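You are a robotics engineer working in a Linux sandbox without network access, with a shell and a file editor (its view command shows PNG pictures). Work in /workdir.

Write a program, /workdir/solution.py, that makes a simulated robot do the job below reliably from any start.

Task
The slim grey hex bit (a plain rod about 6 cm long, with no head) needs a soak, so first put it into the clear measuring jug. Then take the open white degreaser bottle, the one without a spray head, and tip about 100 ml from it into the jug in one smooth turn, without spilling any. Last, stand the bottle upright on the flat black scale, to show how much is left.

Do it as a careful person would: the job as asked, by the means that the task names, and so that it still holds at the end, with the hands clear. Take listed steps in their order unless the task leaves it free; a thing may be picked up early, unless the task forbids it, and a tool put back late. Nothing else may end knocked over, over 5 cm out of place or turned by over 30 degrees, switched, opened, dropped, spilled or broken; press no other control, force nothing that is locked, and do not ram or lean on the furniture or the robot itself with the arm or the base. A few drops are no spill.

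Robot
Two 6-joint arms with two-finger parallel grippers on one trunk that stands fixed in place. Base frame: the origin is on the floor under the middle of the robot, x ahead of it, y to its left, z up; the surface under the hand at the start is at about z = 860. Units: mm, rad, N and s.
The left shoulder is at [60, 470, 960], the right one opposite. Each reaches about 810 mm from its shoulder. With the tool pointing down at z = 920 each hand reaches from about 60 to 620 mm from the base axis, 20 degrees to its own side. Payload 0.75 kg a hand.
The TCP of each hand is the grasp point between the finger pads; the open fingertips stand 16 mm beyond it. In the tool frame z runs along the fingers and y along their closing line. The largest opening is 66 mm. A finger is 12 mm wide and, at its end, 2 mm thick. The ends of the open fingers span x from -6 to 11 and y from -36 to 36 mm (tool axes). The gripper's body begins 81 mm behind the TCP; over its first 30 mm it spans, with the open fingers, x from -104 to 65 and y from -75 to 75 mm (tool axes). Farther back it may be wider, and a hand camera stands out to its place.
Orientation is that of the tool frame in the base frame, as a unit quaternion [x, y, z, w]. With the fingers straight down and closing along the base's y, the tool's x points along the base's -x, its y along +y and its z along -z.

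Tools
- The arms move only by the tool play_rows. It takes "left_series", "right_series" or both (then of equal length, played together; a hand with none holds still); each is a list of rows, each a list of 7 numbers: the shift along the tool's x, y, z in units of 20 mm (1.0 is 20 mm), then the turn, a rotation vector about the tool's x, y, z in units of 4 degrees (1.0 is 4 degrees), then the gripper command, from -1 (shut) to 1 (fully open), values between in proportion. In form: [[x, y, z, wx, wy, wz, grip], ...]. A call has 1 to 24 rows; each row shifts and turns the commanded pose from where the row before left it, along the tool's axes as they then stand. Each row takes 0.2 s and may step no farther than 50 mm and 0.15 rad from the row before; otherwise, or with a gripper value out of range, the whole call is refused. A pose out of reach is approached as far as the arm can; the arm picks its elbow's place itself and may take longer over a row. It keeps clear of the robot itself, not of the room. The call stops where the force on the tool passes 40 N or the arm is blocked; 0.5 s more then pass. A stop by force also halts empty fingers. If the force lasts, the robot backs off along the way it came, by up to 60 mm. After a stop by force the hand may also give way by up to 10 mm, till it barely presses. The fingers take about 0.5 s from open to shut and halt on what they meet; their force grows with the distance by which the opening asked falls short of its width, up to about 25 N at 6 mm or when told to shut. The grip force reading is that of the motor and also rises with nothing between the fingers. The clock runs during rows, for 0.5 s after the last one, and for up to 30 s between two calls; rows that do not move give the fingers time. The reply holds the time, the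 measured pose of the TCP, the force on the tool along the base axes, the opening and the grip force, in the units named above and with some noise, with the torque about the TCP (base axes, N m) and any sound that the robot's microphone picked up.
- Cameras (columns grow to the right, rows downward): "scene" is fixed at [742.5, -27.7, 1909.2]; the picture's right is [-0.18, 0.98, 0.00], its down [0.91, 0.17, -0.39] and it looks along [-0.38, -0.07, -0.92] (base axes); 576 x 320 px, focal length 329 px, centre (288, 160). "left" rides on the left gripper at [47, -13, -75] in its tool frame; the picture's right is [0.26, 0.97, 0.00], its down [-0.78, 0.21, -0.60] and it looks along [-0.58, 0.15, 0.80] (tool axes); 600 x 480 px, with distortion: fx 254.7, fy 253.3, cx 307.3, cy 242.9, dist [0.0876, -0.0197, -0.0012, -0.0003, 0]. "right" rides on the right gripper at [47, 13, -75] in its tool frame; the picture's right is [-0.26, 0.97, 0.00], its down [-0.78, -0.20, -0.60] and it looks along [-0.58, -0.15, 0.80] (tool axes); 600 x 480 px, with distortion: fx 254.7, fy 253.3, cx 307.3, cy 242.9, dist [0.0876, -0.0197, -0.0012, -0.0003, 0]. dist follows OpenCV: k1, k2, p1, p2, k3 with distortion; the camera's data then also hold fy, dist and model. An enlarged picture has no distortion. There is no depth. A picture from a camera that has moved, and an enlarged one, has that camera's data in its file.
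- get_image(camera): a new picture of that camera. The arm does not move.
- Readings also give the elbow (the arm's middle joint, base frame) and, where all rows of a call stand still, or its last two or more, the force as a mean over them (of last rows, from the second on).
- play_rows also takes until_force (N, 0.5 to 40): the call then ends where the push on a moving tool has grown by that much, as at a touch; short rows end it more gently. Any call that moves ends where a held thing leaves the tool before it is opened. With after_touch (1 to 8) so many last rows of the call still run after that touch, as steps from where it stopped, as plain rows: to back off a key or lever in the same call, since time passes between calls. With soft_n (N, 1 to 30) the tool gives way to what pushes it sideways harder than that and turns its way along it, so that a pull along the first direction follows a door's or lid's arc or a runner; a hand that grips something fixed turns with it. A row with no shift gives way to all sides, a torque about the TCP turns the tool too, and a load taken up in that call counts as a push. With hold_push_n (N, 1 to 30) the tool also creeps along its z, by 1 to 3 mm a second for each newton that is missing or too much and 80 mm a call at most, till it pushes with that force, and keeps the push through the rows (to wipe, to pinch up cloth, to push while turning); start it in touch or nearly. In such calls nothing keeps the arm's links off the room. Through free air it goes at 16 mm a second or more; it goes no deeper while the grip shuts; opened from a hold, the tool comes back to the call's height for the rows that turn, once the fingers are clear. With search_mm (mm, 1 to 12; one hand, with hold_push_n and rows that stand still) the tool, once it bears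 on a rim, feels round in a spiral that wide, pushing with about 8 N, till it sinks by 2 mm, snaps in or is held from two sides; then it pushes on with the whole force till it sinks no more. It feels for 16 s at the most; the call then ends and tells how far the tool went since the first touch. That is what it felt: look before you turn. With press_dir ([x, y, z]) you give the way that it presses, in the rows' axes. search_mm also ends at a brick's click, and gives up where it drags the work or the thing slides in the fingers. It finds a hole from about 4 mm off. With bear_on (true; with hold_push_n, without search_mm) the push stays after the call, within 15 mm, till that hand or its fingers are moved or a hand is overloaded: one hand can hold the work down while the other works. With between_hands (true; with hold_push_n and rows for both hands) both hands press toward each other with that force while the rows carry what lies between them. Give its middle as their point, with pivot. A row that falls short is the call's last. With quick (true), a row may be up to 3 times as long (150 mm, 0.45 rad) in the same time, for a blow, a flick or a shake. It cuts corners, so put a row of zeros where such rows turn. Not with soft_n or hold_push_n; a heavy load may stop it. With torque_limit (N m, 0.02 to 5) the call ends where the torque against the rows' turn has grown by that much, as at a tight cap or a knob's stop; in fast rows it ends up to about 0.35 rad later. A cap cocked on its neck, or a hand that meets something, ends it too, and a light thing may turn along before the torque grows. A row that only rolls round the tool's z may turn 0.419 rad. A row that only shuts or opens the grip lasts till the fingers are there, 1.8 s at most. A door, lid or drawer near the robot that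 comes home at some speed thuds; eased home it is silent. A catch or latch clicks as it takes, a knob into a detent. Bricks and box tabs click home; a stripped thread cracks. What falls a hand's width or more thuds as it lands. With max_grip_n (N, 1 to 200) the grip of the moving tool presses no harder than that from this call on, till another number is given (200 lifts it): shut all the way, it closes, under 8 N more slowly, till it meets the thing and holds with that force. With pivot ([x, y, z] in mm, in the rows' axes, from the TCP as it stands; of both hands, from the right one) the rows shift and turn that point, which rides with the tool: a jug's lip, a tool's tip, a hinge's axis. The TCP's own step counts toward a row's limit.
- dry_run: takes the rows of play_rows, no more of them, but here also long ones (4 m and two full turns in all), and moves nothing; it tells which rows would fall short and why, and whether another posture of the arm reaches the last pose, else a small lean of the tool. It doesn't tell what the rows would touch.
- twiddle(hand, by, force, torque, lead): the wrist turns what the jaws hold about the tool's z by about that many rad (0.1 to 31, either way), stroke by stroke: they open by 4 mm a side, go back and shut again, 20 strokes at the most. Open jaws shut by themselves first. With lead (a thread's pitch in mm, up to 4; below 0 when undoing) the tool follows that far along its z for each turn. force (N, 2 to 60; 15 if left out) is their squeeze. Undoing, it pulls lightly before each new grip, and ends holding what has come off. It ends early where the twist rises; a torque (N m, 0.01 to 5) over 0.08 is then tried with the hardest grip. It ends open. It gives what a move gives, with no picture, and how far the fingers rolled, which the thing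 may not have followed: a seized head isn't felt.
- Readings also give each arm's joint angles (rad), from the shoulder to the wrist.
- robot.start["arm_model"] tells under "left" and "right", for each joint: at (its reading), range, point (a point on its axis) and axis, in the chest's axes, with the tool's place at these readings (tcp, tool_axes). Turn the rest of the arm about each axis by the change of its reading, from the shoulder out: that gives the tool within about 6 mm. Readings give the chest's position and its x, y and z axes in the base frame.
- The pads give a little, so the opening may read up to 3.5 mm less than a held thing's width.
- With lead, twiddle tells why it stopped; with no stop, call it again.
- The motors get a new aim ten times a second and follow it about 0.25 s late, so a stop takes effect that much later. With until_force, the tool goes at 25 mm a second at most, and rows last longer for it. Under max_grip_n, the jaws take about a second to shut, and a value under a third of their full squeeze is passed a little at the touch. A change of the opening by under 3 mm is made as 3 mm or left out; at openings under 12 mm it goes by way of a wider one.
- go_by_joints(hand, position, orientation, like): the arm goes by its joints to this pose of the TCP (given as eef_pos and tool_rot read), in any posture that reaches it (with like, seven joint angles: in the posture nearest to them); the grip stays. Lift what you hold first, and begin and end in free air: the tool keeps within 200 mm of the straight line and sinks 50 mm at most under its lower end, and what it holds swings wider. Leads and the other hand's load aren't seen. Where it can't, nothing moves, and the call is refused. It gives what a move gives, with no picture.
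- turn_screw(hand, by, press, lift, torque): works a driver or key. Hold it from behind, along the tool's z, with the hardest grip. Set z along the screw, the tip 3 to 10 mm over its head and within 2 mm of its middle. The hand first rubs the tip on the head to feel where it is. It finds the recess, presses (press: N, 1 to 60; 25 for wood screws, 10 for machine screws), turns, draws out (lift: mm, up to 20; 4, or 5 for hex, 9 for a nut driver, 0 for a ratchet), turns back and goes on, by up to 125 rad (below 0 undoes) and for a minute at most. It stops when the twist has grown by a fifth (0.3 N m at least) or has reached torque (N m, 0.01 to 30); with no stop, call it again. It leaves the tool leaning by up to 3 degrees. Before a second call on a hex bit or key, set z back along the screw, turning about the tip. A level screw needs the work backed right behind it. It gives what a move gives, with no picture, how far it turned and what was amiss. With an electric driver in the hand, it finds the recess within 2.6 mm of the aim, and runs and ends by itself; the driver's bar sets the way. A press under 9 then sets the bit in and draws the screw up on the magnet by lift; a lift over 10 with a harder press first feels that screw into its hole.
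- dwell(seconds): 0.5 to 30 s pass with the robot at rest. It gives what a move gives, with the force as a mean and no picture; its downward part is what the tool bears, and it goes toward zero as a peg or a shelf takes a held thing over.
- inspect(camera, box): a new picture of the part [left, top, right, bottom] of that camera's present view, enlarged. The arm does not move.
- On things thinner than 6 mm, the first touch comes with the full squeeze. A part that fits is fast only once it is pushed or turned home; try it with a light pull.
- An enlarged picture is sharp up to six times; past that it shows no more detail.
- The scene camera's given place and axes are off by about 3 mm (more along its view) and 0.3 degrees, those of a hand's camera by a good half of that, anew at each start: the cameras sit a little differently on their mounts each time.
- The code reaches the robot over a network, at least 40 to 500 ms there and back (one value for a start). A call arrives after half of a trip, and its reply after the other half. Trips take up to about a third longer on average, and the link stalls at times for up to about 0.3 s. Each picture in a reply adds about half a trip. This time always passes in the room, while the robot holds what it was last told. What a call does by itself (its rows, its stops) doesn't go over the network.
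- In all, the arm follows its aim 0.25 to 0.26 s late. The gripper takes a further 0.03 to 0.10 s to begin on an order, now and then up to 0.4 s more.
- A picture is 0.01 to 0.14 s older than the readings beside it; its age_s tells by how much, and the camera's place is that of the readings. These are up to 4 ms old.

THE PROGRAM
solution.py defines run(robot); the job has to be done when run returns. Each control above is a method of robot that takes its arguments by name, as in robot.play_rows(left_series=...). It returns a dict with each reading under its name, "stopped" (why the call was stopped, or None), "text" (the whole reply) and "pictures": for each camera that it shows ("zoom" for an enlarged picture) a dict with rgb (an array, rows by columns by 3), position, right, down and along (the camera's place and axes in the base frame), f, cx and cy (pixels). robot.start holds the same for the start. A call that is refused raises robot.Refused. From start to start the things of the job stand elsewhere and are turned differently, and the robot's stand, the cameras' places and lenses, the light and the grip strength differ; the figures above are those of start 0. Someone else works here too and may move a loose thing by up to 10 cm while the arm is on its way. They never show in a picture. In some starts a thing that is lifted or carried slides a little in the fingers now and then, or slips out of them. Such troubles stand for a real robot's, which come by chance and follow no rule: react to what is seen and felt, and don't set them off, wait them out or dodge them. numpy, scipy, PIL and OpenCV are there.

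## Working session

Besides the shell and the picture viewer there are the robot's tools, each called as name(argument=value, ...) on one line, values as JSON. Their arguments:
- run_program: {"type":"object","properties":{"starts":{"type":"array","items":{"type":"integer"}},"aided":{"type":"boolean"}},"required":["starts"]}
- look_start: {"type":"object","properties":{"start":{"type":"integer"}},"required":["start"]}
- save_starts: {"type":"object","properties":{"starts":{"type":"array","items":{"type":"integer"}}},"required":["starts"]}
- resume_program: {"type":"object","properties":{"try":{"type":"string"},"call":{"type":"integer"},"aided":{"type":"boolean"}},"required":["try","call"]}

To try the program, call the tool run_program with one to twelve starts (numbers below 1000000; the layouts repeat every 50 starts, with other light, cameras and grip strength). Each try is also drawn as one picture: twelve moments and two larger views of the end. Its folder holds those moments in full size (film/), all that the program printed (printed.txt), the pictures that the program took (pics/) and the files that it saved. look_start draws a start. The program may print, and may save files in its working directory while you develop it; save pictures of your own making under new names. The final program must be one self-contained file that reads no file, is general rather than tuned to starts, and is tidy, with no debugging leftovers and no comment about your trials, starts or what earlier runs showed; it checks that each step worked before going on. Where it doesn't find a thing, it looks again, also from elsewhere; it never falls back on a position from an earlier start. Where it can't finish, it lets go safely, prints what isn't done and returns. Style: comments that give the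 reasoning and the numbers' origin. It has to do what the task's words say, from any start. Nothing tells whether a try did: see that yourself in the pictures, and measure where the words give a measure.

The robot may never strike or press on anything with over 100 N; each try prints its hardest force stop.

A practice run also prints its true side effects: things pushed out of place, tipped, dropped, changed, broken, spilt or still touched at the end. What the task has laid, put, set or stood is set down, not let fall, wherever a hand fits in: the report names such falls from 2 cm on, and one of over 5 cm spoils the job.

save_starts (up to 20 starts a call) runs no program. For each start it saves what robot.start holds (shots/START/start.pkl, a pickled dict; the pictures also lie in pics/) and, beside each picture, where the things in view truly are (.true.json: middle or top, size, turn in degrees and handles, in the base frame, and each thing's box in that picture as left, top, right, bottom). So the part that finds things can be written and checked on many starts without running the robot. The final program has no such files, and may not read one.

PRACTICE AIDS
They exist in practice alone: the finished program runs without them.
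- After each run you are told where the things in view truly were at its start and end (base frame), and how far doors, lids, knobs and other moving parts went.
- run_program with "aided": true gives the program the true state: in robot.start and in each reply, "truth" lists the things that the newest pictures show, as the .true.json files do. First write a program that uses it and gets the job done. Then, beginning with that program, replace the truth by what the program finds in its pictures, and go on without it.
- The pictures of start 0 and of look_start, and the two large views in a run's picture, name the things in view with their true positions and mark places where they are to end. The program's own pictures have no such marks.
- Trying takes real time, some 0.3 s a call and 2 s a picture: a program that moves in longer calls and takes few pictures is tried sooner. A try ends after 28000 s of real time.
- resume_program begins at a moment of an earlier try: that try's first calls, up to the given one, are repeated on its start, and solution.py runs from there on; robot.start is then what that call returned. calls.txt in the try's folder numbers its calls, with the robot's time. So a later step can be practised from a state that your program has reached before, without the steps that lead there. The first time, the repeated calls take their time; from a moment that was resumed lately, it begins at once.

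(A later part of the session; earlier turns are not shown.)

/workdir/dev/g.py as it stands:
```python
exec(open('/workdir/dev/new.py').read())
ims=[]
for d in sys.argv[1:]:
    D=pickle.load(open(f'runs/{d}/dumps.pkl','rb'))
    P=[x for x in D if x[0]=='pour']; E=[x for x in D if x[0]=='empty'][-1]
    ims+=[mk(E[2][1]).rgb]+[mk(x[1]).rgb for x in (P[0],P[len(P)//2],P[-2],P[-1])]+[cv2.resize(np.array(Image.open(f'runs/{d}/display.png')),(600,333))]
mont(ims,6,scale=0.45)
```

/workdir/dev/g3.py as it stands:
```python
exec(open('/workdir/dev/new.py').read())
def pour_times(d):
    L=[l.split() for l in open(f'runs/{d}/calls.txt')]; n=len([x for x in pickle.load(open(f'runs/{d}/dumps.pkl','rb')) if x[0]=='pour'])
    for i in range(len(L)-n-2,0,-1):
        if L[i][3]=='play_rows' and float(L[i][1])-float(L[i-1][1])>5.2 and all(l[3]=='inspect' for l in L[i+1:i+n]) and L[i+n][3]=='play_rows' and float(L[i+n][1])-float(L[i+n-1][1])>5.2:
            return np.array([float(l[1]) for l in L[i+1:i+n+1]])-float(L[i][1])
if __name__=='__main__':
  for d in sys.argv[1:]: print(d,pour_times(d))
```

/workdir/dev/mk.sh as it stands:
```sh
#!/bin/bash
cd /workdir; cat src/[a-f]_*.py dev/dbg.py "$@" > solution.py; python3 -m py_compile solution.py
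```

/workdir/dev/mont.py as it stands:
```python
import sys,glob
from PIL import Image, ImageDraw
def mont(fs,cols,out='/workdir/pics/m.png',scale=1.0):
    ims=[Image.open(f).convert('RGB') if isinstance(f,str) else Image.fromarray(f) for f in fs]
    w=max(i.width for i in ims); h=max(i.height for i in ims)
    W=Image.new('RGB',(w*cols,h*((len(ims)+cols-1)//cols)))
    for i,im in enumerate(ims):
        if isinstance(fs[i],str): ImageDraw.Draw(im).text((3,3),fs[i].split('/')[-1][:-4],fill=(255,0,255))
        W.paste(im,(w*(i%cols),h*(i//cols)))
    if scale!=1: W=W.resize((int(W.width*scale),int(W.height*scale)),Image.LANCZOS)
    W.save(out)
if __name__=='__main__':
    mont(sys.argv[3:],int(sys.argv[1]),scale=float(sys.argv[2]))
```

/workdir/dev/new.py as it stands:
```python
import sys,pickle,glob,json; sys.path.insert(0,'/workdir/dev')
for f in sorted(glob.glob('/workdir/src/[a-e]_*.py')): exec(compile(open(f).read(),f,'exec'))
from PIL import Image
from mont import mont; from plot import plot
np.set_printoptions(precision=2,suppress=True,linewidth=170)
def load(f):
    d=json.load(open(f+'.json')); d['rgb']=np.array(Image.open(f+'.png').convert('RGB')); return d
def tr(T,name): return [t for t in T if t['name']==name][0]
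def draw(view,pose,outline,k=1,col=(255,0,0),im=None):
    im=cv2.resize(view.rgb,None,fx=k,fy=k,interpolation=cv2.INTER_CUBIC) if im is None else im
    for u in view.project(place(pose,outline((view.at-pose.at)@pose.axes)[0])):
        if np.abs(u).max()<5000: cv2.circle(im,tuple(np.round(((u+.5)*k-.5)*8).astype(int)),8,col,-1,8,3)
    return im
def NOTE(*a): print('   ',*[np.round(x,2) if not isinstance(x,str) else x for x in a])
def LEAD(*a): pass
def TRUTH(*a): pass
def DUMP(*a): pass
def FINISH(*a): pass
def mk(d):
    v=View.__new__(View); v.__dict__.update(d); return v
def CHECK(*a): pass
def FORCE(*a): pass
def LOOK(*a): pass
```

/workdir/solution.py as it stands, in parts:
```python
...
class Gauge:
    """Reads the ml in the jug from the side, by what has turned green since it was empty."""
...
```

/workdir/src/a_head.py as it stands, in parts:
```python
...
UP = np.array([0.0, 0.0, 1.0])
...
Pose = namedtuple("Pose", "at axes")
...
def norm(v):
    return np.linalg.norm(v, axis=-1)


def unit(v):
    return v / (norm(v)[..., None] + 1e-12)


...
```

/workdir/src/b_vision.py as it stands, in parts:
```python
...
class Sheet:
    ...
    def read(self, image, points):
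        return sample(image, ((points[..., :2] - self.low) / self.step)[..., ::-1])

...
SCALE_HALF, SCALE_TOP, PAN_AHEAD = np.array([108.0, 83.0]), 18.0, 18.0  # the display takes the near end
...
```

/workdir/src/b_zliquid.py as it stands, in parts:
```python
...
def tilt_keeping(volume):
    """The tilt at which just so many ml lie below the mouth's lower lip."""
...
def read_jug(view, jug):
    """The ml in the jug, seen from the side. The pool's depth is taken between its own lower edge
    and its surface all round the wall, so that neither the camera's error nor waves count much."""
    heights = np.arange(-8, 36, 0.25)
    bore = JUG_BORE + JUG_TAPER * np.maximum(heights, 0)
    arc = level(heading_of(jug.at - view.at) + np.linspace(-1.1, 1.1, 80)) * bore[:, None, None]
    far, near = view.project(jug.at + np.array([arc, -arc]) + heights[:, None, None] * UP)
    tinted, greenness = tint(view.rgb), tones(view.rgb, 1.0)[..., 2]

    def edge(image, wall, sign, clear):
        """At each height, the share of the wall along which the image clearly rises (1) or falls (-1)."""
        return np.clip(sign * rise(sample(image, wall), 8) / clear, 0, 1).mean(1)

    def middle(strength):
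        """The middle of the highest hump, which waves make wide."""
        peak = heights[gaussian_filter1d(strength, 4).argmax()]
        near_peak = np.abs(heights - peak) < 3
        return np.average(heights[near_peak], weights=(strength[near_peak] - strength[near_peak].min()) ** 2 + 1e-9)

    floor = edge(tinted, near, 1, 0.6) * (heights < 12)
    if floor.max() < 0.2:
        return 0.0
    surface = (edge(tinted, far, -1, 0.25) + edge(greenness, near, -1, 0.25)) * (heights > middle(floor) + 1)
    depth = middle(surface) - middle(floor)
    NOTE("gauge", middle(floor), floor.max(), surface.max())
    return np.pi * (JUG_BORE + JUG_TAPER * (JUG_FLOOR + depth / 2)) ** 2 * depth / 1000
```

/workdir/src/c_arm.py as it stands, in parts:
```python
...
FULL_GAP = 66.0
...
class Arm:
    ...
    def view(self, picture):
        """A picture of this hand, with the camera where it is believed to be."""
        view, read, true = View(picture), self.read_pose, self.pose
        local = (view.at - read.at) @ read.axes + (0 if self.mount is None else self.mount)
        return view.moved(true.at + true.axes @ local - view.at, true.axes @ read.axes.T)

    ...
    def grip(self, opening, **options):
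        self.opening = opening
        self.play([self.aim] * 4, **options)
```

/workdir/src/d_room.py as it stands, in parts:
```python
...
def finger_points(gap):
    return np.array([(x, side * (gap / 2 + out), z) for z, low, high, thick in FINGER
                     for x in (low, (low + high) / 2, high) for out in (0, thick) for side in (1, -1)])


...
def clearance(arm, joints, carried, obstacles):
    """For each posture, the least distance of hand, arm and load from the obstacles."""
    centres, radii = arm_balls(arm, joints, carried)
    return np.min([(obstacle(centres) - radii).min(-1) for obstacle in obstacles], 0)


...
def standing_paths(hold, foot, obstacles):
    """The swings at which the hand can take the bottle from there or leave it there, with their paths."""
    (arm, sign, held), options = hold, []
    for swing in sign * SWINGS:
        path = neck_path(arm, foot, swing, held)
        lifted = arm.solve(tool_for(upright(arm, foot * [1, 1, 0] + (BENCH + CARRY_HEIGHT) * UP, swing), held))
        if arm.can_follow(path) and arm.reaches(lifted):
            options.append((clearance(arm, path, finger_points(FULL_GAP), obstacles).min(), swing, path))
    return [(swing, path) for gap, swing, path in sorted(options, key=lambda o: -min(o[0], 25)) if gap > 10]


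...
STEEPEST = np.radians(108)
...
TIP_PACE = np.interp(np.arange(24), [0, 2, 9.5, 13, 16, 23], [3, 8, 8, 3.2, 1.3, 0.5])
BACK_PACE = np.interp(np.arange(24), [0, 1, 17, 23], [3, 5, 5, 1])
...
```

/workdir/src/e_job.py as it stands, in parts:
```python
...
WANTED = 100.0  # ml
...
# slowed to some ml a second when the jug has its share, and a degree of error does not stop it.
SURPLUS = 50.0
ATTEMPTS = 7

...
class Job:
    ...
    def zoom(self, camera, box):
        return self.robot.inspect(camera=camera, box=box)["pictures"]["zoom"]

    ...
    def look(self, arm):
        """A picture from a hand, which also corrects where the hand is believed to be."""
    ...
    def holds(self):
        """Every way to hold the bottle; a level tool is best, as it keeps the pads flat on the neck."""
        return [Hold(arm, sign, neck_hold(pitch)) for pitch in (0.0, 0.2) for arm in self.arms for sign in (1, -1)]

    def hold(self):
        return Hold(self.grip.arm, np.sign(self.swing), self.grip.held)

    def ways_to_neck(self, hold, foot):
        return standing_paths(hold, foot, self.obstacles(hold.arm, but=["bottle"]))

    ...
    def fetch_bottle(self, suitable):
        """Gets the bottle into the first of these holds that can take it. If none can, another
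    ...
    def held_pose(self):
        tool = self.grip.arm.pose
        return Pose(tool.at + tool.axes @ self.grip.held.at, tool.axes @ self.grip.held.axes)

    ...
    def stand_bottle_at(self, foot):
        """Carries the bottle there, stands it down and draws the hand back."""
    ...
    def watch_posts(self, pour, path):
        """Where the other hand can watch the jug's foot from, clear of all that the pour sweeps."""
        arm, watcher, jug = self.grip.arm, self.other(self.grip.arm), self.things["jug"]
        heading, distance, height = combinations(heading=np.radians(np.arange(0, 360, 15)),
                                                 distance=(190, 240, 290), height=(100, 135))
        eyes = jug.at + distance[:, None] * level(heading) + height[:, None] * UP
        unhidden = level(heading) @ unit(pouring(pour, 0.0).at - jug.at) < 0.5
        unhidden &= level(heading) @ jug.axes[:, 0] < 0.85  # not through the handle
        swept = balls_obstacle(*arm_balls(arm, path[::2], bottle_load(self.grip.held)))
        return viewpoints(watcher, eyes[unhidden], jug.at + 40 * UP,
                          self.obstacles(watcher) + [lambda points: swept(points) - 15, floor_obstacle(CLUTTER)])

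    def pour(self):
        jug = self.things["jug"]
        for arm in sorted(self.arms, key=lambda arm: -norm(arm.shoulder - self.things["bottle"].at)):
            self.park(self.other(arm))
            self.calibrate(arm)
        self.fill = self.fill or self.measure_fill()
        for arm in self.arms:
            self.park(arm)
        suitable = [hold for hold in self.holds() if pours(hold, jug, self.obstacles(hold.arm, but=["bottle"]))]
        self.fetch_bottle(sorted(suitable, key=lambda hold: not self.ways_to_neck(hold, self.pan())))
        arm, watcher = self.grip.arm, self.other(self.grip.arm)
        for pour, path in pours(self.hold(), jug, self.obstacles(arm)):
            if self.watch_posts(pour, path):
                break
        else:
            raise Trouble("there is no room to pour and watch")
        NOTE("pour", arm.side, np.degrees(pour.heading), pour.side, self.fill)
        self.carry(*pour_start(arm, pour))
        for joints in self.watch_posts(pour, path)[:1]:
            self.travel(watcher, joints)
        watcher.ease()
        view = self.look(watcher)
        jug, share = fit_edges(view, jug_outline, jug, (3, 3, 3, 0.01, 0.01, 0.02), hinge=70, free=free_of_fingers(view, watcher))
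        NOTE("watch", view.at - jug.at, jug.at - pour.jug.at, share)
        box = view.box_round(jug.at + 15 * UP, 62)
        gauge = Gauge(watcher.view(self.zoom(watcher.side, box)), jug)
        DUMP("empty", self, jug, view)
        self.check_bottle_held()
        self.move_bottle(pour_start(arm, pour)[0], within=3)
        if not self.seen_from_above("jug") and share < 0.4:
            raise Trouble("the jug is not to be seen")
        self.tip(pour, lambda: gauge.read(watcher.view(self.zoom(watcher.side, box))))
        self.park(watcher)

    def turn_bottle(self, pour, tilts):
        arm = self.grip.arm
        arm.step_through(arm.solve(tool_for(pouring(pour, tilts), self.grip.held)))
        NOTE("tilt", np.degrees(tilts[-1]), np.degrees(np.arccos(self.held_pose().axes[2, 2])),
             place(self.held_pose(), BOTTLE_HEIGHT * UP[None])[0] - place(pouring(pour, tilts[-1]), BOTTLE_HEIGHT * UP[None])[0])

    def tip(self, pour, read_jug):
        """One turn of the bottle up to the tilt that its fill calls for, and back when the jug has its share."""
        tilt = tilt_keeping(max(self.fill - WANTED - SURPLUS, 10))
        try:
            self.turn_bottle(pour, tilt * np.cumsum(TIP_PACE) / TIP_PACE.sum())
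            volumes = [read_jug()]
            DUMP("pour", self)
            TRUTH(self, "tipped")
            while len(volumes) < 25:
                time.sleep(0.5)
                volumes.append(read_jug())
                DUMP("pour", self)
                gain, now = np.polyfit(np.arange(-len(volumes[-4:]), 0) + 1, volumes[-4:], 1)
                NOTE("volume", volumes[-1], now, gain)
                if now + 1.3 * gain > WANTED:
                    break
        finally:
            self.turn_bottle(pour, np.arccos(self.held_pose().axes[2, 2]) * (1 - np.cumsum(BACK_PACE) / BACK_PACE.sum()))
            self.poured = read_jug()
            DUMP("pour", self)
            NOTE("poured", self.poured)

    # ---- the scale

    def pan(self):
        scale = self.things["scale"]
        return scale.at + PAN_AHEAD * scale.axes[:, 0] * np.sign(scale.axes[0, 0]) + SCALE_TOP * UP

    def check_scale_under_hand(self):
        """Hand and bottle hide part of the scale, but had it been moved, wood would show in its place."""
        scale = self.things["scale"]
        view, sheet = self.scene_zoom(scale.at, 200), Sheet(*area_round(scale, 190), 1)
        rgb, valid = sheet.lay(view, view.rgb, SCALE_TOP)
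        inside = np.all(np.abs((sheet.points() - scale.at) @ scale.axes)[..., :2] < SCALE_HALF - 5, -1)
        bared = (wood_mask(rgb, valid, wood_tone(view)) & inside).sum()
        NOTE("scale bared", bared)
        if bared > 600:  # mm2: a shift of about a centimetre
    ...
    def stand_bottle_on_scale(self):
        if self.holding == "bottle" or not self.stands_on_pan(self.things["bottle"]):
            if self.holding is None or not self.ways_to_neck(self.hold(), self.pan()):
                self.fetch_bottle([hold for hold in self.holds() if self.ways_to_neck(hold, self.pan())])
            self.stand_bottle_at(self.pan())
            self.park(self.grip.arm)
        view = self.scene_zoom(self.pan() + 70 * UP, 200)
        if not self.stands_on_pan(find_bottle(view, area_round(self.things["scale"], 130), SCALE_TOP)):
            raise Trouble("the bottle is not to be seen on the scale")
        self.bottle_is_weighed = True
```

```bash
cd /workdir && cat > /tmp/p.py <<'EOF'
def sub(f,a,b,n=1):
    f='/workdir/src/'+f; s=open(f).read(); assert s.count(a)>=1,(f,a); open(f,'w').write(s.replace(a,b,n))
sub('b_zliquid.py','''    floor = edge(tinted, near, 1, 0.6) * (heights < 12)
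    if floor.max() < 0.2:
        return 0.0
    surface = (edge(tinted, far, -1, 0.25) + edge(greenness, near, -1, 0.25))''','''    floor = edge(tinted, near, 1) * (heights < 12)
    NOTE("floor", floor.max())
    if floor.max() < 0.35:
        return 0.0
    surface = (edge(tinted, far, -1) + edge(greenness, near, -1))''')
sub('b_zliquid.py','def edge(image, wall, sign, clear):','def edge(image, wall, sign):')
sub('b_zliquid.py','8) / clear, 0, 1)','8) / 0.25, 0, 1)')
s=open('/workdir/src/b_zliquid.py').read()
s+='''

def trend(volumes, period):
    """The present volume and flow (ml/s) from the last 2.5 s of readings. Each is good to some 4 ml;
    what they leave open is filled in from the flow that the tilt was chosen for, 13 +- 5 ml/s."""
    volumes = volumes[-max(3, int(2.5 / period)):]
    ages = period * np.arange(len(volumes))[::-1]
    rows = np.r_[np.c_[np.ones(len(ages)), -ages] / 4, [[0, 1 / 5]]]
    return np.linalg.lstsq(rows, np.r_[np.divide(volumes, 4), 13 / 5], rcond=None)[0]
'''
open('/workdir/src/b_zliquid.py','w').write(s)
sub('e_job.py','''        gauge = Gauge(watcher.view(self.zoom(watcher.side, box)), jug)
        DUMP("empty", self, jug, view)
''','''        gauge = lambda: read_jug(watcher.view(self.zoom(watcher.side, box)), jug)
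        period = self.time_of(gauge)
        DUMP("empty", self, jug, view)
''')
sub('e_job.py','''        self.tip(pour, lambda: gauge.read(watcher.view(self.zoom(watcher.side, box))))
''','''        self.tip(pour, gauge, period)
''')
s=open('/workdir/src/e_job.py').read()
a=s.index('    def tip('); b=s.index('    # ---- the scale')
s=s[:a]+'''    def time_of(self, look):
        """How long a look takes. Only moves tell the time; their round trip is two thirds of a picture's."""
        start = self.robot.dwell(seconds=0.5)["t"]
        for _ in range(3):
            look()
        return (self.robot.dwell(seconds=0.5)["t"] - start - 0.5) / (3 + 2 / 3)

    def tip(self, pour, gauge, lag):
        """One turn of the bottle up to the tilt that its fill calls for, and back when the jug has its share."""
        tilt = tilt_keeping(max(self.fill - WANTED - SURPLUS, 10))
        period, volumes = max(lag, 0.45), []
        try:
            self.turn_bottle(pour, tilt * np.cumsum(TIP_PACE) / TIP_PACE.sum())
            for _ in range(int(20 / period)):
                volumes.append(gauge())
                DUMP("pour", self)
                TRUTH(self, "tipped")
                now, flow = trend(volumes, period)
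                self.poured = now + flow * (CUT_OFF + lag / 2)
                NOTE("volume", volumes[-1], now, flow, self.poured, lag)
                if self.poured + flow * period / 2 > WANTED:
                    break
                # Before the stream thins out and breaks, the turn goes on a little.
                if WANTED - now > max(18, 4 * flow) and len(volumes) * period > 1.4 and tilt < STEEPEST - 0.03:
                    self.turn_bottle(pour, tilt + np.array([0.01, 0.02, 0.028]))
                    tilt, volumes = tilt + 0.028, []
                else:
                    time.sleep(period - lag)
        finally:
            self.turn_bottle(pour, np.arccos(self.held_pose().axes[2, 2]) * (1 - np.cumsum(BACK_PACE) / BACK_PACE.sum()))
            NOTE("poured", self.poured or 0, gauge())
            DUMP("pour", self)

'''+s[b:]
s=s.replace("SURPLUS = 50.0\n","SURPLUS = 65.0\nCUT_OFF = 0.3  # s for which the stream runs on after the order to turn back has arrived\n")
s=s.replace('''    def pan(self):
        scale = self.things["scale"]
        return scale.at + PAN_AHEAD * scale.axes[:, 0] * np.sign(scale.axes[0, 0]) + SCALE_TOP * UP
''','''    def pan(self):
        scale = self.things["scale"]
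        return scale.at + PAN_AHEAD * scale.axes[:, 0] * np.sign(scale.axes[0, 0]) + SCALE_TOP * UP

    def spot_on_pan(self, arm):
        """The pan's middle; at the end of the arm's reach up to 20 mm nearer, which leaves 15 round the foot."""
        back = (arm.shoulder - self.pan()) * [1, 1, 0]
        return self.pan() + unit(back) * np.clip(norm(back) - 680, 0, 20)

    def reaches_pan(self, hold):
        return bool(self.ways_to_neck(hold, self.spot_on_pan(hold.arm)))
''')
s=s.replace("key=lambda hold: not self.ways_to_neck(hold, self.pan()))","key=lambda hold: not self.reaches_pan(hold))")
s=s.replace('''not self.ways_to_neck(self.hold(), self.pan()):
                self.fetch_bottle([hold for hold in self.holds() if self.ways_to_neck(hold, self.pan())])
            self.stand_bottle_at(self.pan())''','''not self.reaches_pan(self.hold()):
                self.fetch_bottle([hold for hold in self.holds() if self.reaches_pan(hold)])
            self.stand_bottle_at(self.spot_on_pan(self.grip.arm))''')
open('/workdir/src/e_job.py','w').write(s)
sub('d_room.py','''            options.append((clearance(arm, path, finger_points(FULL_GAP), obstacles).min(), swing, path))
    return [(swing, path) for gap, swing, path in sorted(options, key=lambda o: -min(o[0], 25)) if gap > 10]
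''','''            gap = clearance(arm, path, finger_points(FULL_GAP), obstacles).min()
            if gap > 10:
                options.append((min(gap, 25) + 50 * min(lifted[2], 1.05), swing, path))  # room, and a bent elbow
    return [option[1:] for option in sorted(options, key=lambda option: -option[0])]
''')
sub('d_room.py','distance=(190','distance=(190',0) if False else None
EOF
python3 /tmp/p.py; cat > dev/g6.py <<'EOF'
args=__import__('sys').argv[1:]; del __import__('sys').argv[1:]
exec(open('/workdir/dev/g3.py').read().split("if __name__")[0])
for d in args:
    D=pickle.load(open(f'runs/{d}/dumps.pkl','rb'))
    P=[mk(x[1]) for x in D if x[0]=='pour']; E=[x for x in D if x[0]=='empty'][-1]
    e=mk(E[1]); jug=Pose(*E[2][0]); ts=pour_times(d); N=[]
    NOTE=lambda *a: N.append(a[1]) if a[0]=='floor' else None
    print(d,'empty',read_jug(e,jug),' '.join('%.1f:%.0f'%(t,read_jug(v,jug)) for t,v in zip(ts,P)))
    print('    ',np.array(N))
EOF
python3 dev/g6.py 015_start0 015_start8 017_start1 017_start3 016_start2; dev/mk.sh
```

```text
015_start0 empty 0.0 0.4:26 1.5:34 2.7:46 3.7:48 4.9:54 6.0:59 7.1:61 8.3:63 9.4:87 15.4:87
     [0.23 0.69 0.77 0.75 0.75 0.77 0.74 0.78 0.74 0.81 0.83]
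015_start8 empty 0.0 0.1:27 0.8:42 1.4:48 2.1:58 2.7:61 3.4:67 4.0:69 4.7:73 5.3:68 6.0:75 6.6:79 7.2:81 7.9:86 8.5:85 9.2:83 9.8:85 10.5:104 15.9:105
     [0.23 0.7  0.72 0.75 0.74 0.76 0.75 0.75 0.76 0.75 0.76 0.75 0.76 0.75 0.76 0.75 0.75 0.84 0.83]
017_start1 empty 0.0 0.3:31 1.3:39 2.3:44 3.4:61 4.4:63 5.4:69 6.4:69 7.5:73 8.5:76 9.5:92 15.3:92
     [0.23 0.75 0.74 0.75 0.76 0.74 0.77 0.78 0.77 0.77 0.83 0.84]
017_start3 empty 0.0 0.3:63 1.3:80 2.4:98 8.2:124
     [0.26 0.67 0.74 0.73 0.84]
016_start2 empty 0.0 0.1:42 0.6:67 1.2:78 1.8:90 2.4:101 7.8:103
     [0.15 0.61 0.68 0.68 0.68 0.67 0.69]
```

run_program(starts=[4,7,53,19], aided=true)

```text
start 4: the program ran to its end; ended at 664 s after 526 calls; force stops 0; side effects: none; picture: runs/019_start4/film.png
truly, at the start (base frame, mm): long hex bit middle [406.0, 50.0, 865.0], turned -90.0 degrees; jug top [408.0, 165.0, 864.0], turned 87.0 degrees; degreaser bottle middle [503.0, -156.0, 954.0], turned -26.0 degrees; measuring jug middle [409.0, 180.0, 932.0], turned 87.0 degrees; kitchen scale pan top [688.0, 150.0, 878.0], turned -90.0 degrees; brake lever screw middle [573.0, 419.0, 881.0], turned to 0.0 degrees (shut -720.0, open 760.0); brake lever middle [588.0, 423.0, 868.0], turned -165.0 degrees; brake lever arm middle [574.0, 357.0, 867.0], turned to -0.0 degrees (shut 0.0, open 32.0); paint brush middle [605.0, -460.0, 868.0], turned -86.0 degrees; stem bolt middle [649.0, 533.0, 905.0], turned to 0.0 degrees (shut -720.0, open 760.0)
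truly, at the end (base frame, mm): jug top [408.0, 165.0, 864.0], turned 87.0 degrees; degreaser bottle middle [459.0, 23.0, 954.0], turned -39.0 degrees; measuring jug middle [409.0, 180.0, 932.0], turned 87.0 degrees; kitchen scale pan top [688.0, 150.0, 878.0], turned -90.0 degrees; brake lever middle [588.0, 423.0, 868.0], turned -165.0 degrees; brake lever arm middle [574.0, 357.0, 867.0], turned to -0.0 degrees (shut 0.0, open 32.0); paint brush middle [605.0, -460.0, 868.0], turned -86.0 degrees
truly, parts that move: brake lever screw turns from -720 (shut) to 760 (open) degrees: 0 at the start, 0 to 0 on the way, 0 at the end; brake lever arm turns from 0 (shut) to 32 (open) degrees: -0 at the start, -0 to -0 on the way, -0 at the end; stem bolt turns from -720 (shut) to 760 (open) degrees: 0 at the start, 0 to 0 on the way, 0 at the end; kitchen scale tare button slides from 0 (shut) to 2 (open) mm: -0 at the start, -0 to -0 on the way, -0 at the end; rack clamp bolt turns from -720 (shut) to 760 (open) degrees: 0 at the start, 0 to 0 on the way, 0 at the end; tube drawer slides from 0 (shut) to 340 (open) mm: 0 at the start, 0 to 0 on the way, 0 at the end; rag drawer slides from 0 (shut) to 340 (open) mm: 0 at the start, 0 to 0 on the way, 0 at the end
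Attempt 1: there is no way to carry the bottle
Attempt 2: there is no way to carry the bottle
Attempt 3: there is no way to carry the bottle
Attempt 4: there is no way to carry the bottle
Attempt 5: there is no way to carry the bottle
Attempt 6: there is no way to carry the bottle
Attempt 7: there is no way to carry the bottle
Not done: the bottle is not on the scale

start 7: the program ran to its end; ended at 200 s after 124 calls; force stops 0; side effects: none; picture: runs/019_start7/film.png
truly, at the start (base frame, mm): long hex bit middle [306.0, -150.0, 865.0], turned -90.0 degrees; jug top [341.0, -9.0, 864.0], turned 77.0 degrees; degreaser bottle middle [439.0, -327.0, 954.0], turned -102.0 degrees; measuring jug middle [344.0, 5.0, 932.0], turned 77.0 degrees; kitchen scale pan top [588.0, -50.0, 878.0], turned -90.0 degrees; sponge middle [300.0, 700.0, 876.0]; handlebar stem middle [536.0, 394.0, 880.0], turned -78.0 degrees; greasy sprocket middle [540.0, 600.0, 863.0], turned -90.0 degrees; cleaning brush middle [545.0, -240.0, 877.0], turned -5.0 degrees; brake lever screw middle [473.0, 219.0, 881.0], turned to 0.0 degrees (shut -720.0, open 760.0); sanding block middle [550.0, -340.0, 875.0], turned 0.0 degrees; brake lever middle [488.0, 223.0, 868.0], turned -165.0 degrees; crank bolt middle [629.0, 444.0, 880.0], turned to 0.0 degrees (shut -720.0, open 760.0); spare crank arm middle [621.0, 363.0, 870.0], turned -96.0 degrees; grease tin middle [535.0, -460.0, 871.0], turned -90.0 degrees
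truly, at the end (base frame, mm): long hex bit middle [334.0, 4.0, 869.0], turned -130.0 degrees; jug top [341.0, -9.0, 864.0], turned 77.0 degrees; degreaser bottle middle [591.0, -52.0, 972.0], turned -85.0 degrees; measuring jug middle [344.0, 5.0, 932.0], turned 77.0 degrees; handlebar stem middle [536.0, 394.0, 880.0], turned -78.0 degrees; grease tin middle [535.0, -460.0, 871.0], turned -90.0 degrees; paint brush middle [505.0, -660.0, 868.0], turned -86.0 degrees; sanding block middle [550.0, -340.0, 875.0], turned 0.0 degrees; brake lever middle [488.0, 223.0, 868.0], turned -165.0 degrees; cleaning brush middle [545.0, -240.0, 877.0], turned -5.0 degrees; spare crank arm middle [621.0, 363.0, 870.0], turned -96.0 degrees
truly, parts that move: brake lever screw turns from -720 (shut) to 760 (open) degrees: 0 at the start, 0 to 0 on the way, 0 at the end; crank bolt turns from -720 (shut) to 760 (open) degrees: 0 at the start, 0 to 0 on the way, 0 at the end; stem bolt turns from -720 (shut) to 760 (open) degrees: 0 at the start, 0 to 0 on the way, 0 at the end; kitchen scale tare button slides from 0 (shut) to 2 (open) mm: -0 at the start, -0 to -0 on the way, -0 at the end; brake lever arm turns from 0 (shut) to 32 (open) degrees: -0 at the start, -0 to -0 on the way, -0 at the end; rack clamp bolt turns from -720 (shut) to 760 (open) degrees: 0 at the start, 0 to 0 on the way, 0 at the end; rear lamp button slides from 0 (shut) to 2 (open) mm: -0 at the start, -0 to -0 on the way, -0 at the end; front lamp button slides from 0 (shut) to 2 (open) mm: -0 at the start, -0 to -0 on the way, -0 at the end
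Done, with 98 ml in the jug.

start 53: the program ran to its end; ended at 545 s after 429 calls; force stops 0; side effects: none; picture: runs/019_start53/film.png
truly, at the start (base frame, mm): long hex bit middle [306.0, 50.0, 865.0], turned -90.0 degrees; jug top [297.0, 216.0, 864.0], turned -147.0 degrees; degreaser bottle middle [313.0, -65.0, 954.0], turned -136.0 degrees; measuring jug middle [285.0, 208.0, 932.0], turned -147.0 degrees; kitchen scale pan top [588.0, 150.0, 878.0], turned -90.0 degrees; paint brush middle [505.0, -460.0, 868.0], turned -86.0 degrees; spare seat post middle [588.0, -554.0, 874.0], turned -90.0 degrees; kitchen scale tare button middle [484.0, 95.0, 879.0], slid to -0.0 (shut 0.0, open 2.0); bike bottle cap middle [700.0, -550.0, 1065.0], turned -82.0 degrees; brake lever arm middle [474.0, 357.0, 867.0], turned to -0.0 degrees (shut 0.0, open 32.0); grease tin middle [535.0, -260.0, 871.0], turned -90.0 degrees; brake lever screw middle [473.0, 419.0, 881.0], turned to 0.0 degrees (shut -720.0, open 760.0); brake lever middle [488.0, 423.0, 868.0], turned -165.0 degrees
truly, at the end (base frame, mm): long hex bit middle [303.0, 215.0, 869.0], turned -134.0 degrees; jug top [297.0, 216.0, 864.0], turned -147.0 degrees; degreaser bottle middle [311.0, -156.0, 954.0], turned -142.0 degrees; measuring jug middle [285.0, 208.0, 932.0], turned -147.0 degrees; kitchen scale pan top [588.0, 150.0, 878.0], turned -90.0 degrees; brake lever middle [488.0, 423.0, 868.0], turned -165.0 degrees; paint brush middle [505.0, -460.0, 868.0], turned -86.0 degrees; brake lever arm middle [474.0, 357.0, 867.0], turned to -0.0 degrees (shut 0.0, open 32.0); handlebar stem middle [536.0, 594.0, 880.0], turned -78.0 degrees; spare seat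 post middle [588.0, -554.0, 874.0], turned -90.0 degrees; bike bottle cap middle [700.0, -550.0, 1065.0], turned -82.0 degrees; grease tin middle [535.0, -260.0, 871.0], turned -90.0 degrees; rack clamp middle [599.0, 383.0, 867.0], turned -60.0 degrees
truly, parts that move: kitchen scale tare button slides from 0 (shut) to 2 (open) mm: -0 at the start, -0 to -0 on the way, -0 at the end; brake lever arm turns from 0 (shut) to 32 (open) degrees: -0 at the start, -0 to -0 on the way, -0 at the end; brake lever screw turns from -720 (shut) to 760 (open) degrees: 0 at the start, 0 to 0 on the way, 0 at the end; rack clamp bolt turns from -720 (shut) to 760 (open) degrees: 0 at the start, 0 to 0 on the way, 0 at the end; stem bolt turns from -720 (shut) to 760 (open) degrees: 0 at the start, 0 to 0 on the way, 0 at the end; rear lamp button slides from 0 (shut) to 2 (open) mm: -0 at the start, -0 to -0 on the way, -0 at the end; tube drawer slides from 0 (shut) to 340 (open) mm: 0 at the start, 0 to 0 on the way, 0 at the end; rag drawer slides from 0 (shut) to 340 (open) mm: 0 at the start, 0 to 0 on the way, 0 at the end
Attempt 1: there is no room to pour and watch
Attempt 2: there is no room to pour and watch
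Attempt 3: there is no room to pour and watch
Attempt 4: there is no room to pour and watch
Attempt 5: there is no room to pour and watch
Attempt 6: there is no room to pour and watch
Attempt 7: there is no room to pour and watch
Not done: the degreaser is not poured; the bottle is not on the scale

start 19: the program ran to its end; ended at 240 s after 196 calls; force stops 0; side effects: spilled 1 ml, and the words allow no drop; picture: runs/019_start19/film.png
truly, at the start (base frame, mm): long hex bit middle [356.0, -50.0, 865.0], turned -90.0 degrees; jug top [325.0, 39.0, 864.0], turned 6.0 degrees; degreaser bottle middle [482.0, -208.0, 954.0], turned 173.0 degrees; measuring jug middle [340.0, 40.0, 932.0], turned 6.0 degrees; kitchen scale pan top [638.0, 50.0, 878.0], turned -90.0 degrees; stem bolt middle [599.0, 433.0, 905.0], turned to 0.0 degrees (shut -720.0, open 760.0); paint brush middle [555.0, -560.0, 868.0], turned -86.0 degrees; handlebar stem middle [586.0, 494.0, 880.0], turned -78.0 degrees; brake lever middle [538.0, 323.0, 868.0], turned -165.0 degrees; grease tin middle [585.0, -360.0, 871.0], turned -90.0 degrees; brake lever arm middle [524.0, 257.0, 867.0], turned to -0.0 degrees (shut 0.0, open 32.0); sponge middle [350.0, 800.0, 876.0]; rag drawer middle [441.0, -510.0, 734.0], slid to 0.0 (shut 0.0, open 340.0)
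truly, at the end (base frame, mm): jug top [325.0, 39.0, 864.0], turned 6.0 degrees; degreaser bottle middle [622.0, 64.0, 972.0], turned -134.0 degrees; measuring jug middle [340.0, 40.0, 932.0], turned 6.0 degrees; paint brush middle [555.0, -560.0, 868.0], turned -86.0 degrees; brake lever middle [538.0, 323.0, 868.0], turned -165.0 degrees; handlebar stem middle [586.0, 494.0, 880.0], turned -78.0 degrees; brake lever arm middle [524.0, 257.0, 867.0], turned to -0.0 degrees (shut 0.0, open 32.0); grease tin middle [585.0, -360.0, 871.0], turned -90.0 degrees
truly, parts that move: stem bolt turns from -720 (shut) to 760 (open) degrees: 0 at the start, 0 to 0 on the way, 0 at the end; brake lever arm turns from 0 (shut) to 32 (open) degrees: -0 at the start, -0 to -0 on the way, -0 at the end; rag drawer slides from 0 (shut) to 340 (open) mm: 0 at the start, 0 to 0 on the way, 0 at the end; brake lever screw turns from -720 (shut) to 760 (open) degrees: 0 at the start, 0 to 0 on the way, 0 at the end; kitchen scale tare button slides from 0 (shut) to 2 (open) mm: -0 at the start, -0 to -0 on the way, -0 at the end; rack clamp bolt turns from -720 (shut) to 760 (open) degrees: 0 at the start, 0 to 0 on the way, 0 at the end; front lamp button slides from 0 (shut) to 2 (open) mm: -0 at the start, -0 to -0 on the way, -0 at the end; rear lamp button slides from 0 (shut) to 2 (open) mm: -0 at the start, -0 to -0 on the way, -0 at the end
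Attempt 1: the bottle is not where the right hand expects it
Done, with 104 ml in the jug.
```

```bash
cd /workdir && cat > dev/sum.sh <<'EOF'
#!/bin/bash
for d in "$@"; do echo "== $d"; grep -E "^(pour|tilt|volume|poured|watch|   truth tipped|fill|TROUBLE|take)" /workdir/runs/$d/log.txt | sed -e "s/'yaw.*'tilt'/ tilt/; s/, 'foot_top_z.*}//" | awk '/truth tipped/{if(!n++)print; next} /^volume/{printf "(%.0f %.0f %.0f %.1f) ",$2,$3,$4,$6; next}{print}' | cut -c1-260 | head -${N:-16}; done
EOF
chmod +x dev/sum.sh; dev/sum.sh 019_start7 019_start19 019_start4; N=8 dev/sum.sh 019_start53; python3 dev/g.py 019_start7 019_start19 019_start4
```

```text
== 019_start7
fill 65.0 0.06 [104.    5.5]
take bottle right 25.0 [1. 0. 0.]
pour right 113.96 -1 228.8
watch [-165.87  171.2   126.15] [-0.61  2.    2.33] 0.48
tilt 94.59 94.18 [ 0.78 -0.9  -2.02]
   truth tipped {'centre': [243.0, -57.0, 1085.0],  tilt: 93 [ 240.96  -49.92 1084.82]
(51 51 13 0.5) (52 54 11 0.5) (59 59 11 0.5) (66 65 11 0.5) (72 72 12 0.5) (80 79 14 0.5) (79 82 11 0.5) (84 86 10 0.5) (84 87 7 0.5) (89 90 7 0.5) (93 94 8 0.5) tilt 0.0 0.4 [0.61 0.2  2.98]
poured 98.45 115.04
== 019_start19
fill 65.5 0.06 [110.5  13. ]
take bottle right 25.0 [1. 0. 0.]
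pour right 117.09 -1 230.61
watch [  7.64 293.78 131.23] [-0.09 -0.19  1.78] 0.46
tilt 94.46 93.8 [ 1.42 -1.77 -0.87]
   truth tipped {'centre': [219.0, -11.0, 1080.0],  tilt: 89 [ 233.43  -14.36 1085.35]
(0 0 13 0.2) (0 3 11 0.2) (0 4 8 0.2) (0 3 5 0.2) tilt 96.07 96.02 [-0.45  0.43 -2.23]
(37 37 13 0.2) (42 42 13 0.2) (43 45 11 0.2) (37 43 5 0.2) tilt 97.67 97.7 [-0.14 -0.01  1.86]
(75 75 13 0.2) (67 73 9 0.2) (68 72 5 0.2) (68 71 2 0.2) tilt 99.28 98.74 [-0.19 -0.32  2.01]
(84 84 13 0.2) (90 90 13 0.2) (88 92 10 0.2) (101 99 12 0.2) tilt 0.0 0.73 [-0.9  -1.64  6.04]
poured 103.74 115.86
TROUBLE the bottle is not where the right hand expects it
take bottle left -48.0 [1. 0. 0.]
== 019_start4
fill 65.0 0.05 [105.5   5.5]
take bottle right -25.0 [1. 0. 0.]
pour right 41.32 1 228.8
watch [-258.55  149.52  134.08] [ 3.3  -0.51  1.2 ] 0.5
tilt 94.59 93.64 [ 1.04 -0.7  -5.36]
   truth tipped {'centre': [479.0, 79.0, 1083.0],  tilt: 93 [ 481.45   84.91 1080.61]
(54 54 13 0.4) (62 61 14 0.4) (62 65 12 0.4) (62 66 8 0.4) tilt 96.19 95.86 [ 0.19 -1.14  0.17]
(89 89 13 0.4) (96 95 13 0.4) tilt 0.0 0.51 [-0.04  0.38  5.59]
poured 101.9 121.38
take bottle left -18.0 [ 0.98  0.   -0.2 ]
TROUBLE there is no way to carry the bottle
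take bottle left -18.0 [ 0.98  0.   -0.2 ]
TROUBLE there is no way to carry the bottle
take bottle left -18.0 [ 0.98  0.   -0.2 ]
TROUBLE there is no way to carry the bottle
take bottle left -18.0 [ 0.98  0.   -0.2 ]
== 019_start53
fill 65.5 0.05 [106.    5.5]
take bottle left 18.0 [1. 0. 0.]
TROUBLE there is no room to pour and watch
take bottle left 18.0 [1. 0. 0.]
TROUBLE there is no room to pour and watch
take bottle left 18.0 [1. 0. 0.]
TROUBLE there is no room to pour and watch
take bottle left 18.0 [1. 0. 0.]
```

View /workdir/pics/m.png

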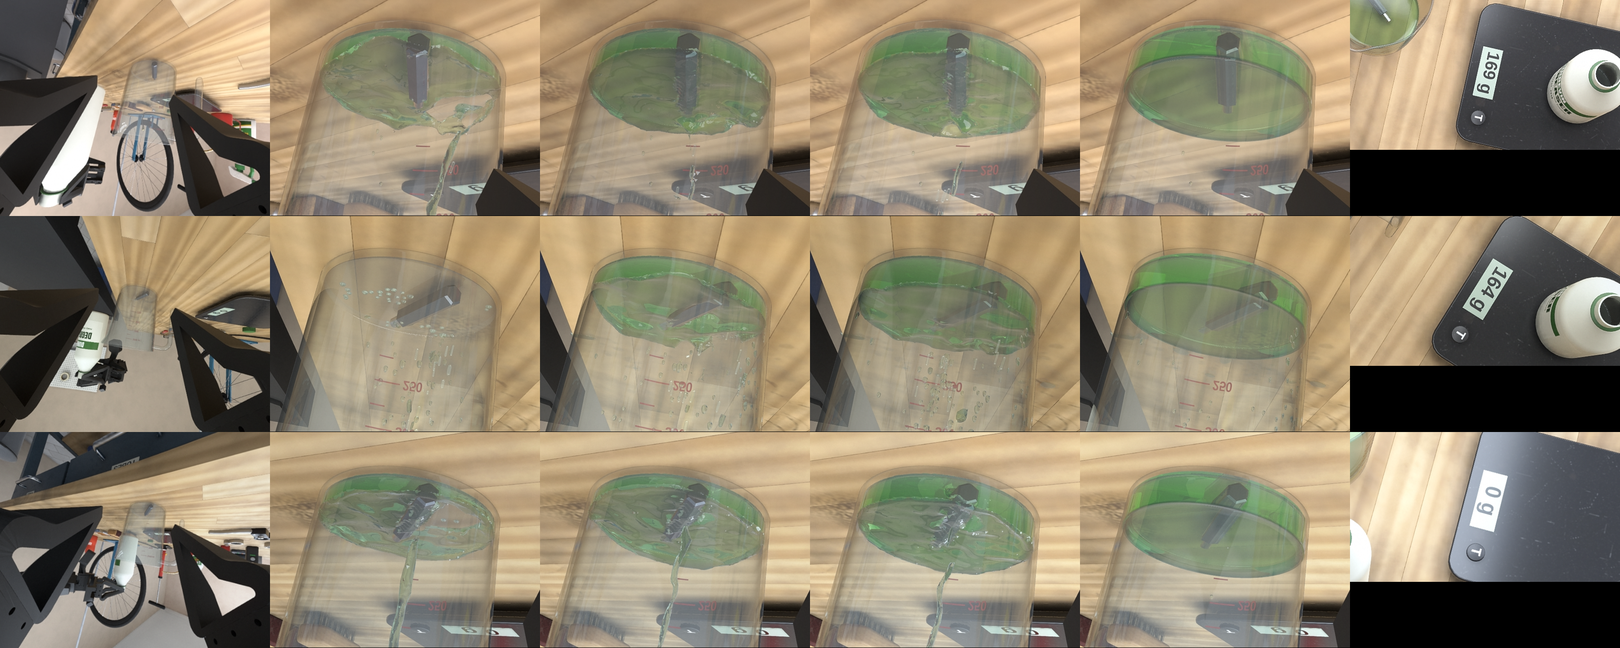

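```bash
cd /workdir && grep -v "lead\|^floor\|^gauge\|^volume" runs/019_start19/log.txt | sed -e "s/'yaw.*'tilt'/ tilt/; s/, 'foot_top_z.*}//" | awk '/^take bottle right/{p=1} p' | uniq | head -60 | cut -c1-150; python3 dev/mont.py 4 0.6 $(ls runs/019_start19/pics/*_right.png | tail -8)
```

```text
take bottle right 25.0 [1. 0. 0.]
look right [-2.06  0.31  0.28] [-0.08 -0.01 -0.01]
in place [ 0.78 -0.02 -0.13] 0.58 0.77
in place [ 0.52 -0.13  0.84] 0.83 0.79
line right [ 0.38 -0.89 -0.46] [-0.21  0.29  0.13] 0
look right [ 0.49  0.16 -0.41] [0.02 0.07 0.2 ]
bottle fit [ 0.66 -0.09  1.27] [-0.29 -0.3 ] 0.98
line right [ 0.46 -0.36 -0.03] [ 0.23 -0.03  0.1 ] 2
look right [ 0.01 -0.03 -0.02] [ 0.  0. -0.]
bottle fit [ 0.3   1.02 -0.72] [-0.24 -0.13] 0.95
line right [ 0.63 -0.39 -0.64] [ 0.13  0.59 -0.1 ] 0
look right [ 0.44 -0.43 -0.28] [0.12 0.07 0.07]
bottle fit [ 0.46 -0.48 -0.21] [0.06 0.27] 0.94
neck miss [-0.35 -0.48 -0.05]
neck gap 27.4 28.4
line right [ 0.91  0.11 -0.58] [-0.24 -0.26 -0.18] 1
look right NOT LOCATED
bottle fit [ 1.52 -0.83 -0.31] [ 0.06 -0.83] 0.97
held [ -7.17   1.7  177.38] [ 490.06 -205.02  873.47] 27.4
   truth held {'centre': [484.0, -209.0, 968.0],  tilt: 0 [ 490.15 -206.38  967.46]
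line right [-1.68 -1.02  0.66] [ 0.13 -0.02 -0.2 ] 0
pour right 117.09 -1 230.61
in place [ 0.63 -0.11 -0.1 ] 0.54 0.76
look right NOT LOCATED
bottle fit [-0.13 -6.57 -0.2 ] [ 0.38 -2.02] 0.63
held [ -1.49  -1.47 177.73] [211.21 -20.93 920.95] 24.6
   truth held {'centre': [210.0, -25.0, 1014.0],  tilt: 2 [ 211.83  -24.24 1014.89]
look left [ 3.94  0.77 -0.89] [-0.33 -0.13 -0.13]
watch [  7.64 293.78 131.23] [-0.09 -0.19  1.78] 0.46
look right NOT LOCATED
bottle fit [ 2.43  0.71 -1.79] [ 1.37 -1.97] 0.97
held [ -0.92   1.   179.52] [210.53 -20.36 919.2 ] 24.6
   truth held {'centre': [210.0, -24.0, 1015.0],  tilt: 2 [ 212.78  -23.59 1013.12]
line right [ 1.16  1.07 -2.08] [-0.02  0.08  0.04] 0
in place [ 0.75 -0.07 -0.12] 0.55 0.76
tilt 94.46 93.8 [ 1.42 -1.77 -0.87]
   truth tipped {'centre': [219.0, -11.0, 1080.0],  tilt: 89 [ 233.43  -14.36 1085.35]
tilt 96.07 96.02 [-0.45  0.43 -2.23]
   truth tipped {'centre': [217.0, -8.0, 1083.0],  tilt: 91 [ 231.54  -11.43 1087.63]
   truth tipped {'centre': [217.0, -8.0, 1083.0],  tilt: 92 [ 231.54  -11.43 1087.63]
tilt 97.67 97.7 [-0.14 -0.01  1.86]
   truth tipped {'centre': [218.0, -9.0, 1090.0],  tilt: 93 [ 232.26  -11.95 1094.45]
tilt 99.28 98.74 [-0.19 -0.32  2.01]
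   truth tipped {'centre': [218.0, -9.0, 1092.0],  tilt: 94 [ 232.44  -12.18 1096.28]
tilt 0.0 0.73 [-0.9  -1.64  6.04]
poured 103.74 115.86
in place [ 0.3  -0.35 -0.1 ] 0.5 0.8
look right NOT LOCATED
bottle fit [-1.33 -1.16  2.31] [ 0.79 -1.49] 0.58
TROUBLE the bottle is not where the right hand expects it
in place [ 0.51 -0.2  -0.16] 0.52 0.8
look right NOT LOCATED
bottle fit [-0.95  0.52  1.33] [-1.01 -0.96] 0.6
held [ -1.21  -0.04 178.21] [427.81 -22.69 924.99] 24.4
   truth held {'centre': [433.0, -22.0, 1008.0],  tilt: 9 [ 426.16  -24.26 1018.97]
line right [ 1.15 -0.22  0.44] [-0.28 -0.09 -0.  ] 0
line right [ 0.86 -1.35 20.14] [ 2.05 -1.05 -0.21] 0
down 6 [ 4.14  5.01 14.33] [ 2.   3.1 13.2]
   truth down {'centre': [433.0, -22.0, 1008.0],  tilt: 9 [428.41 -26.35 968.25]
line right [-1.14 -0.4   5.05] [ 0.63 -0.2   0.46] 0
```

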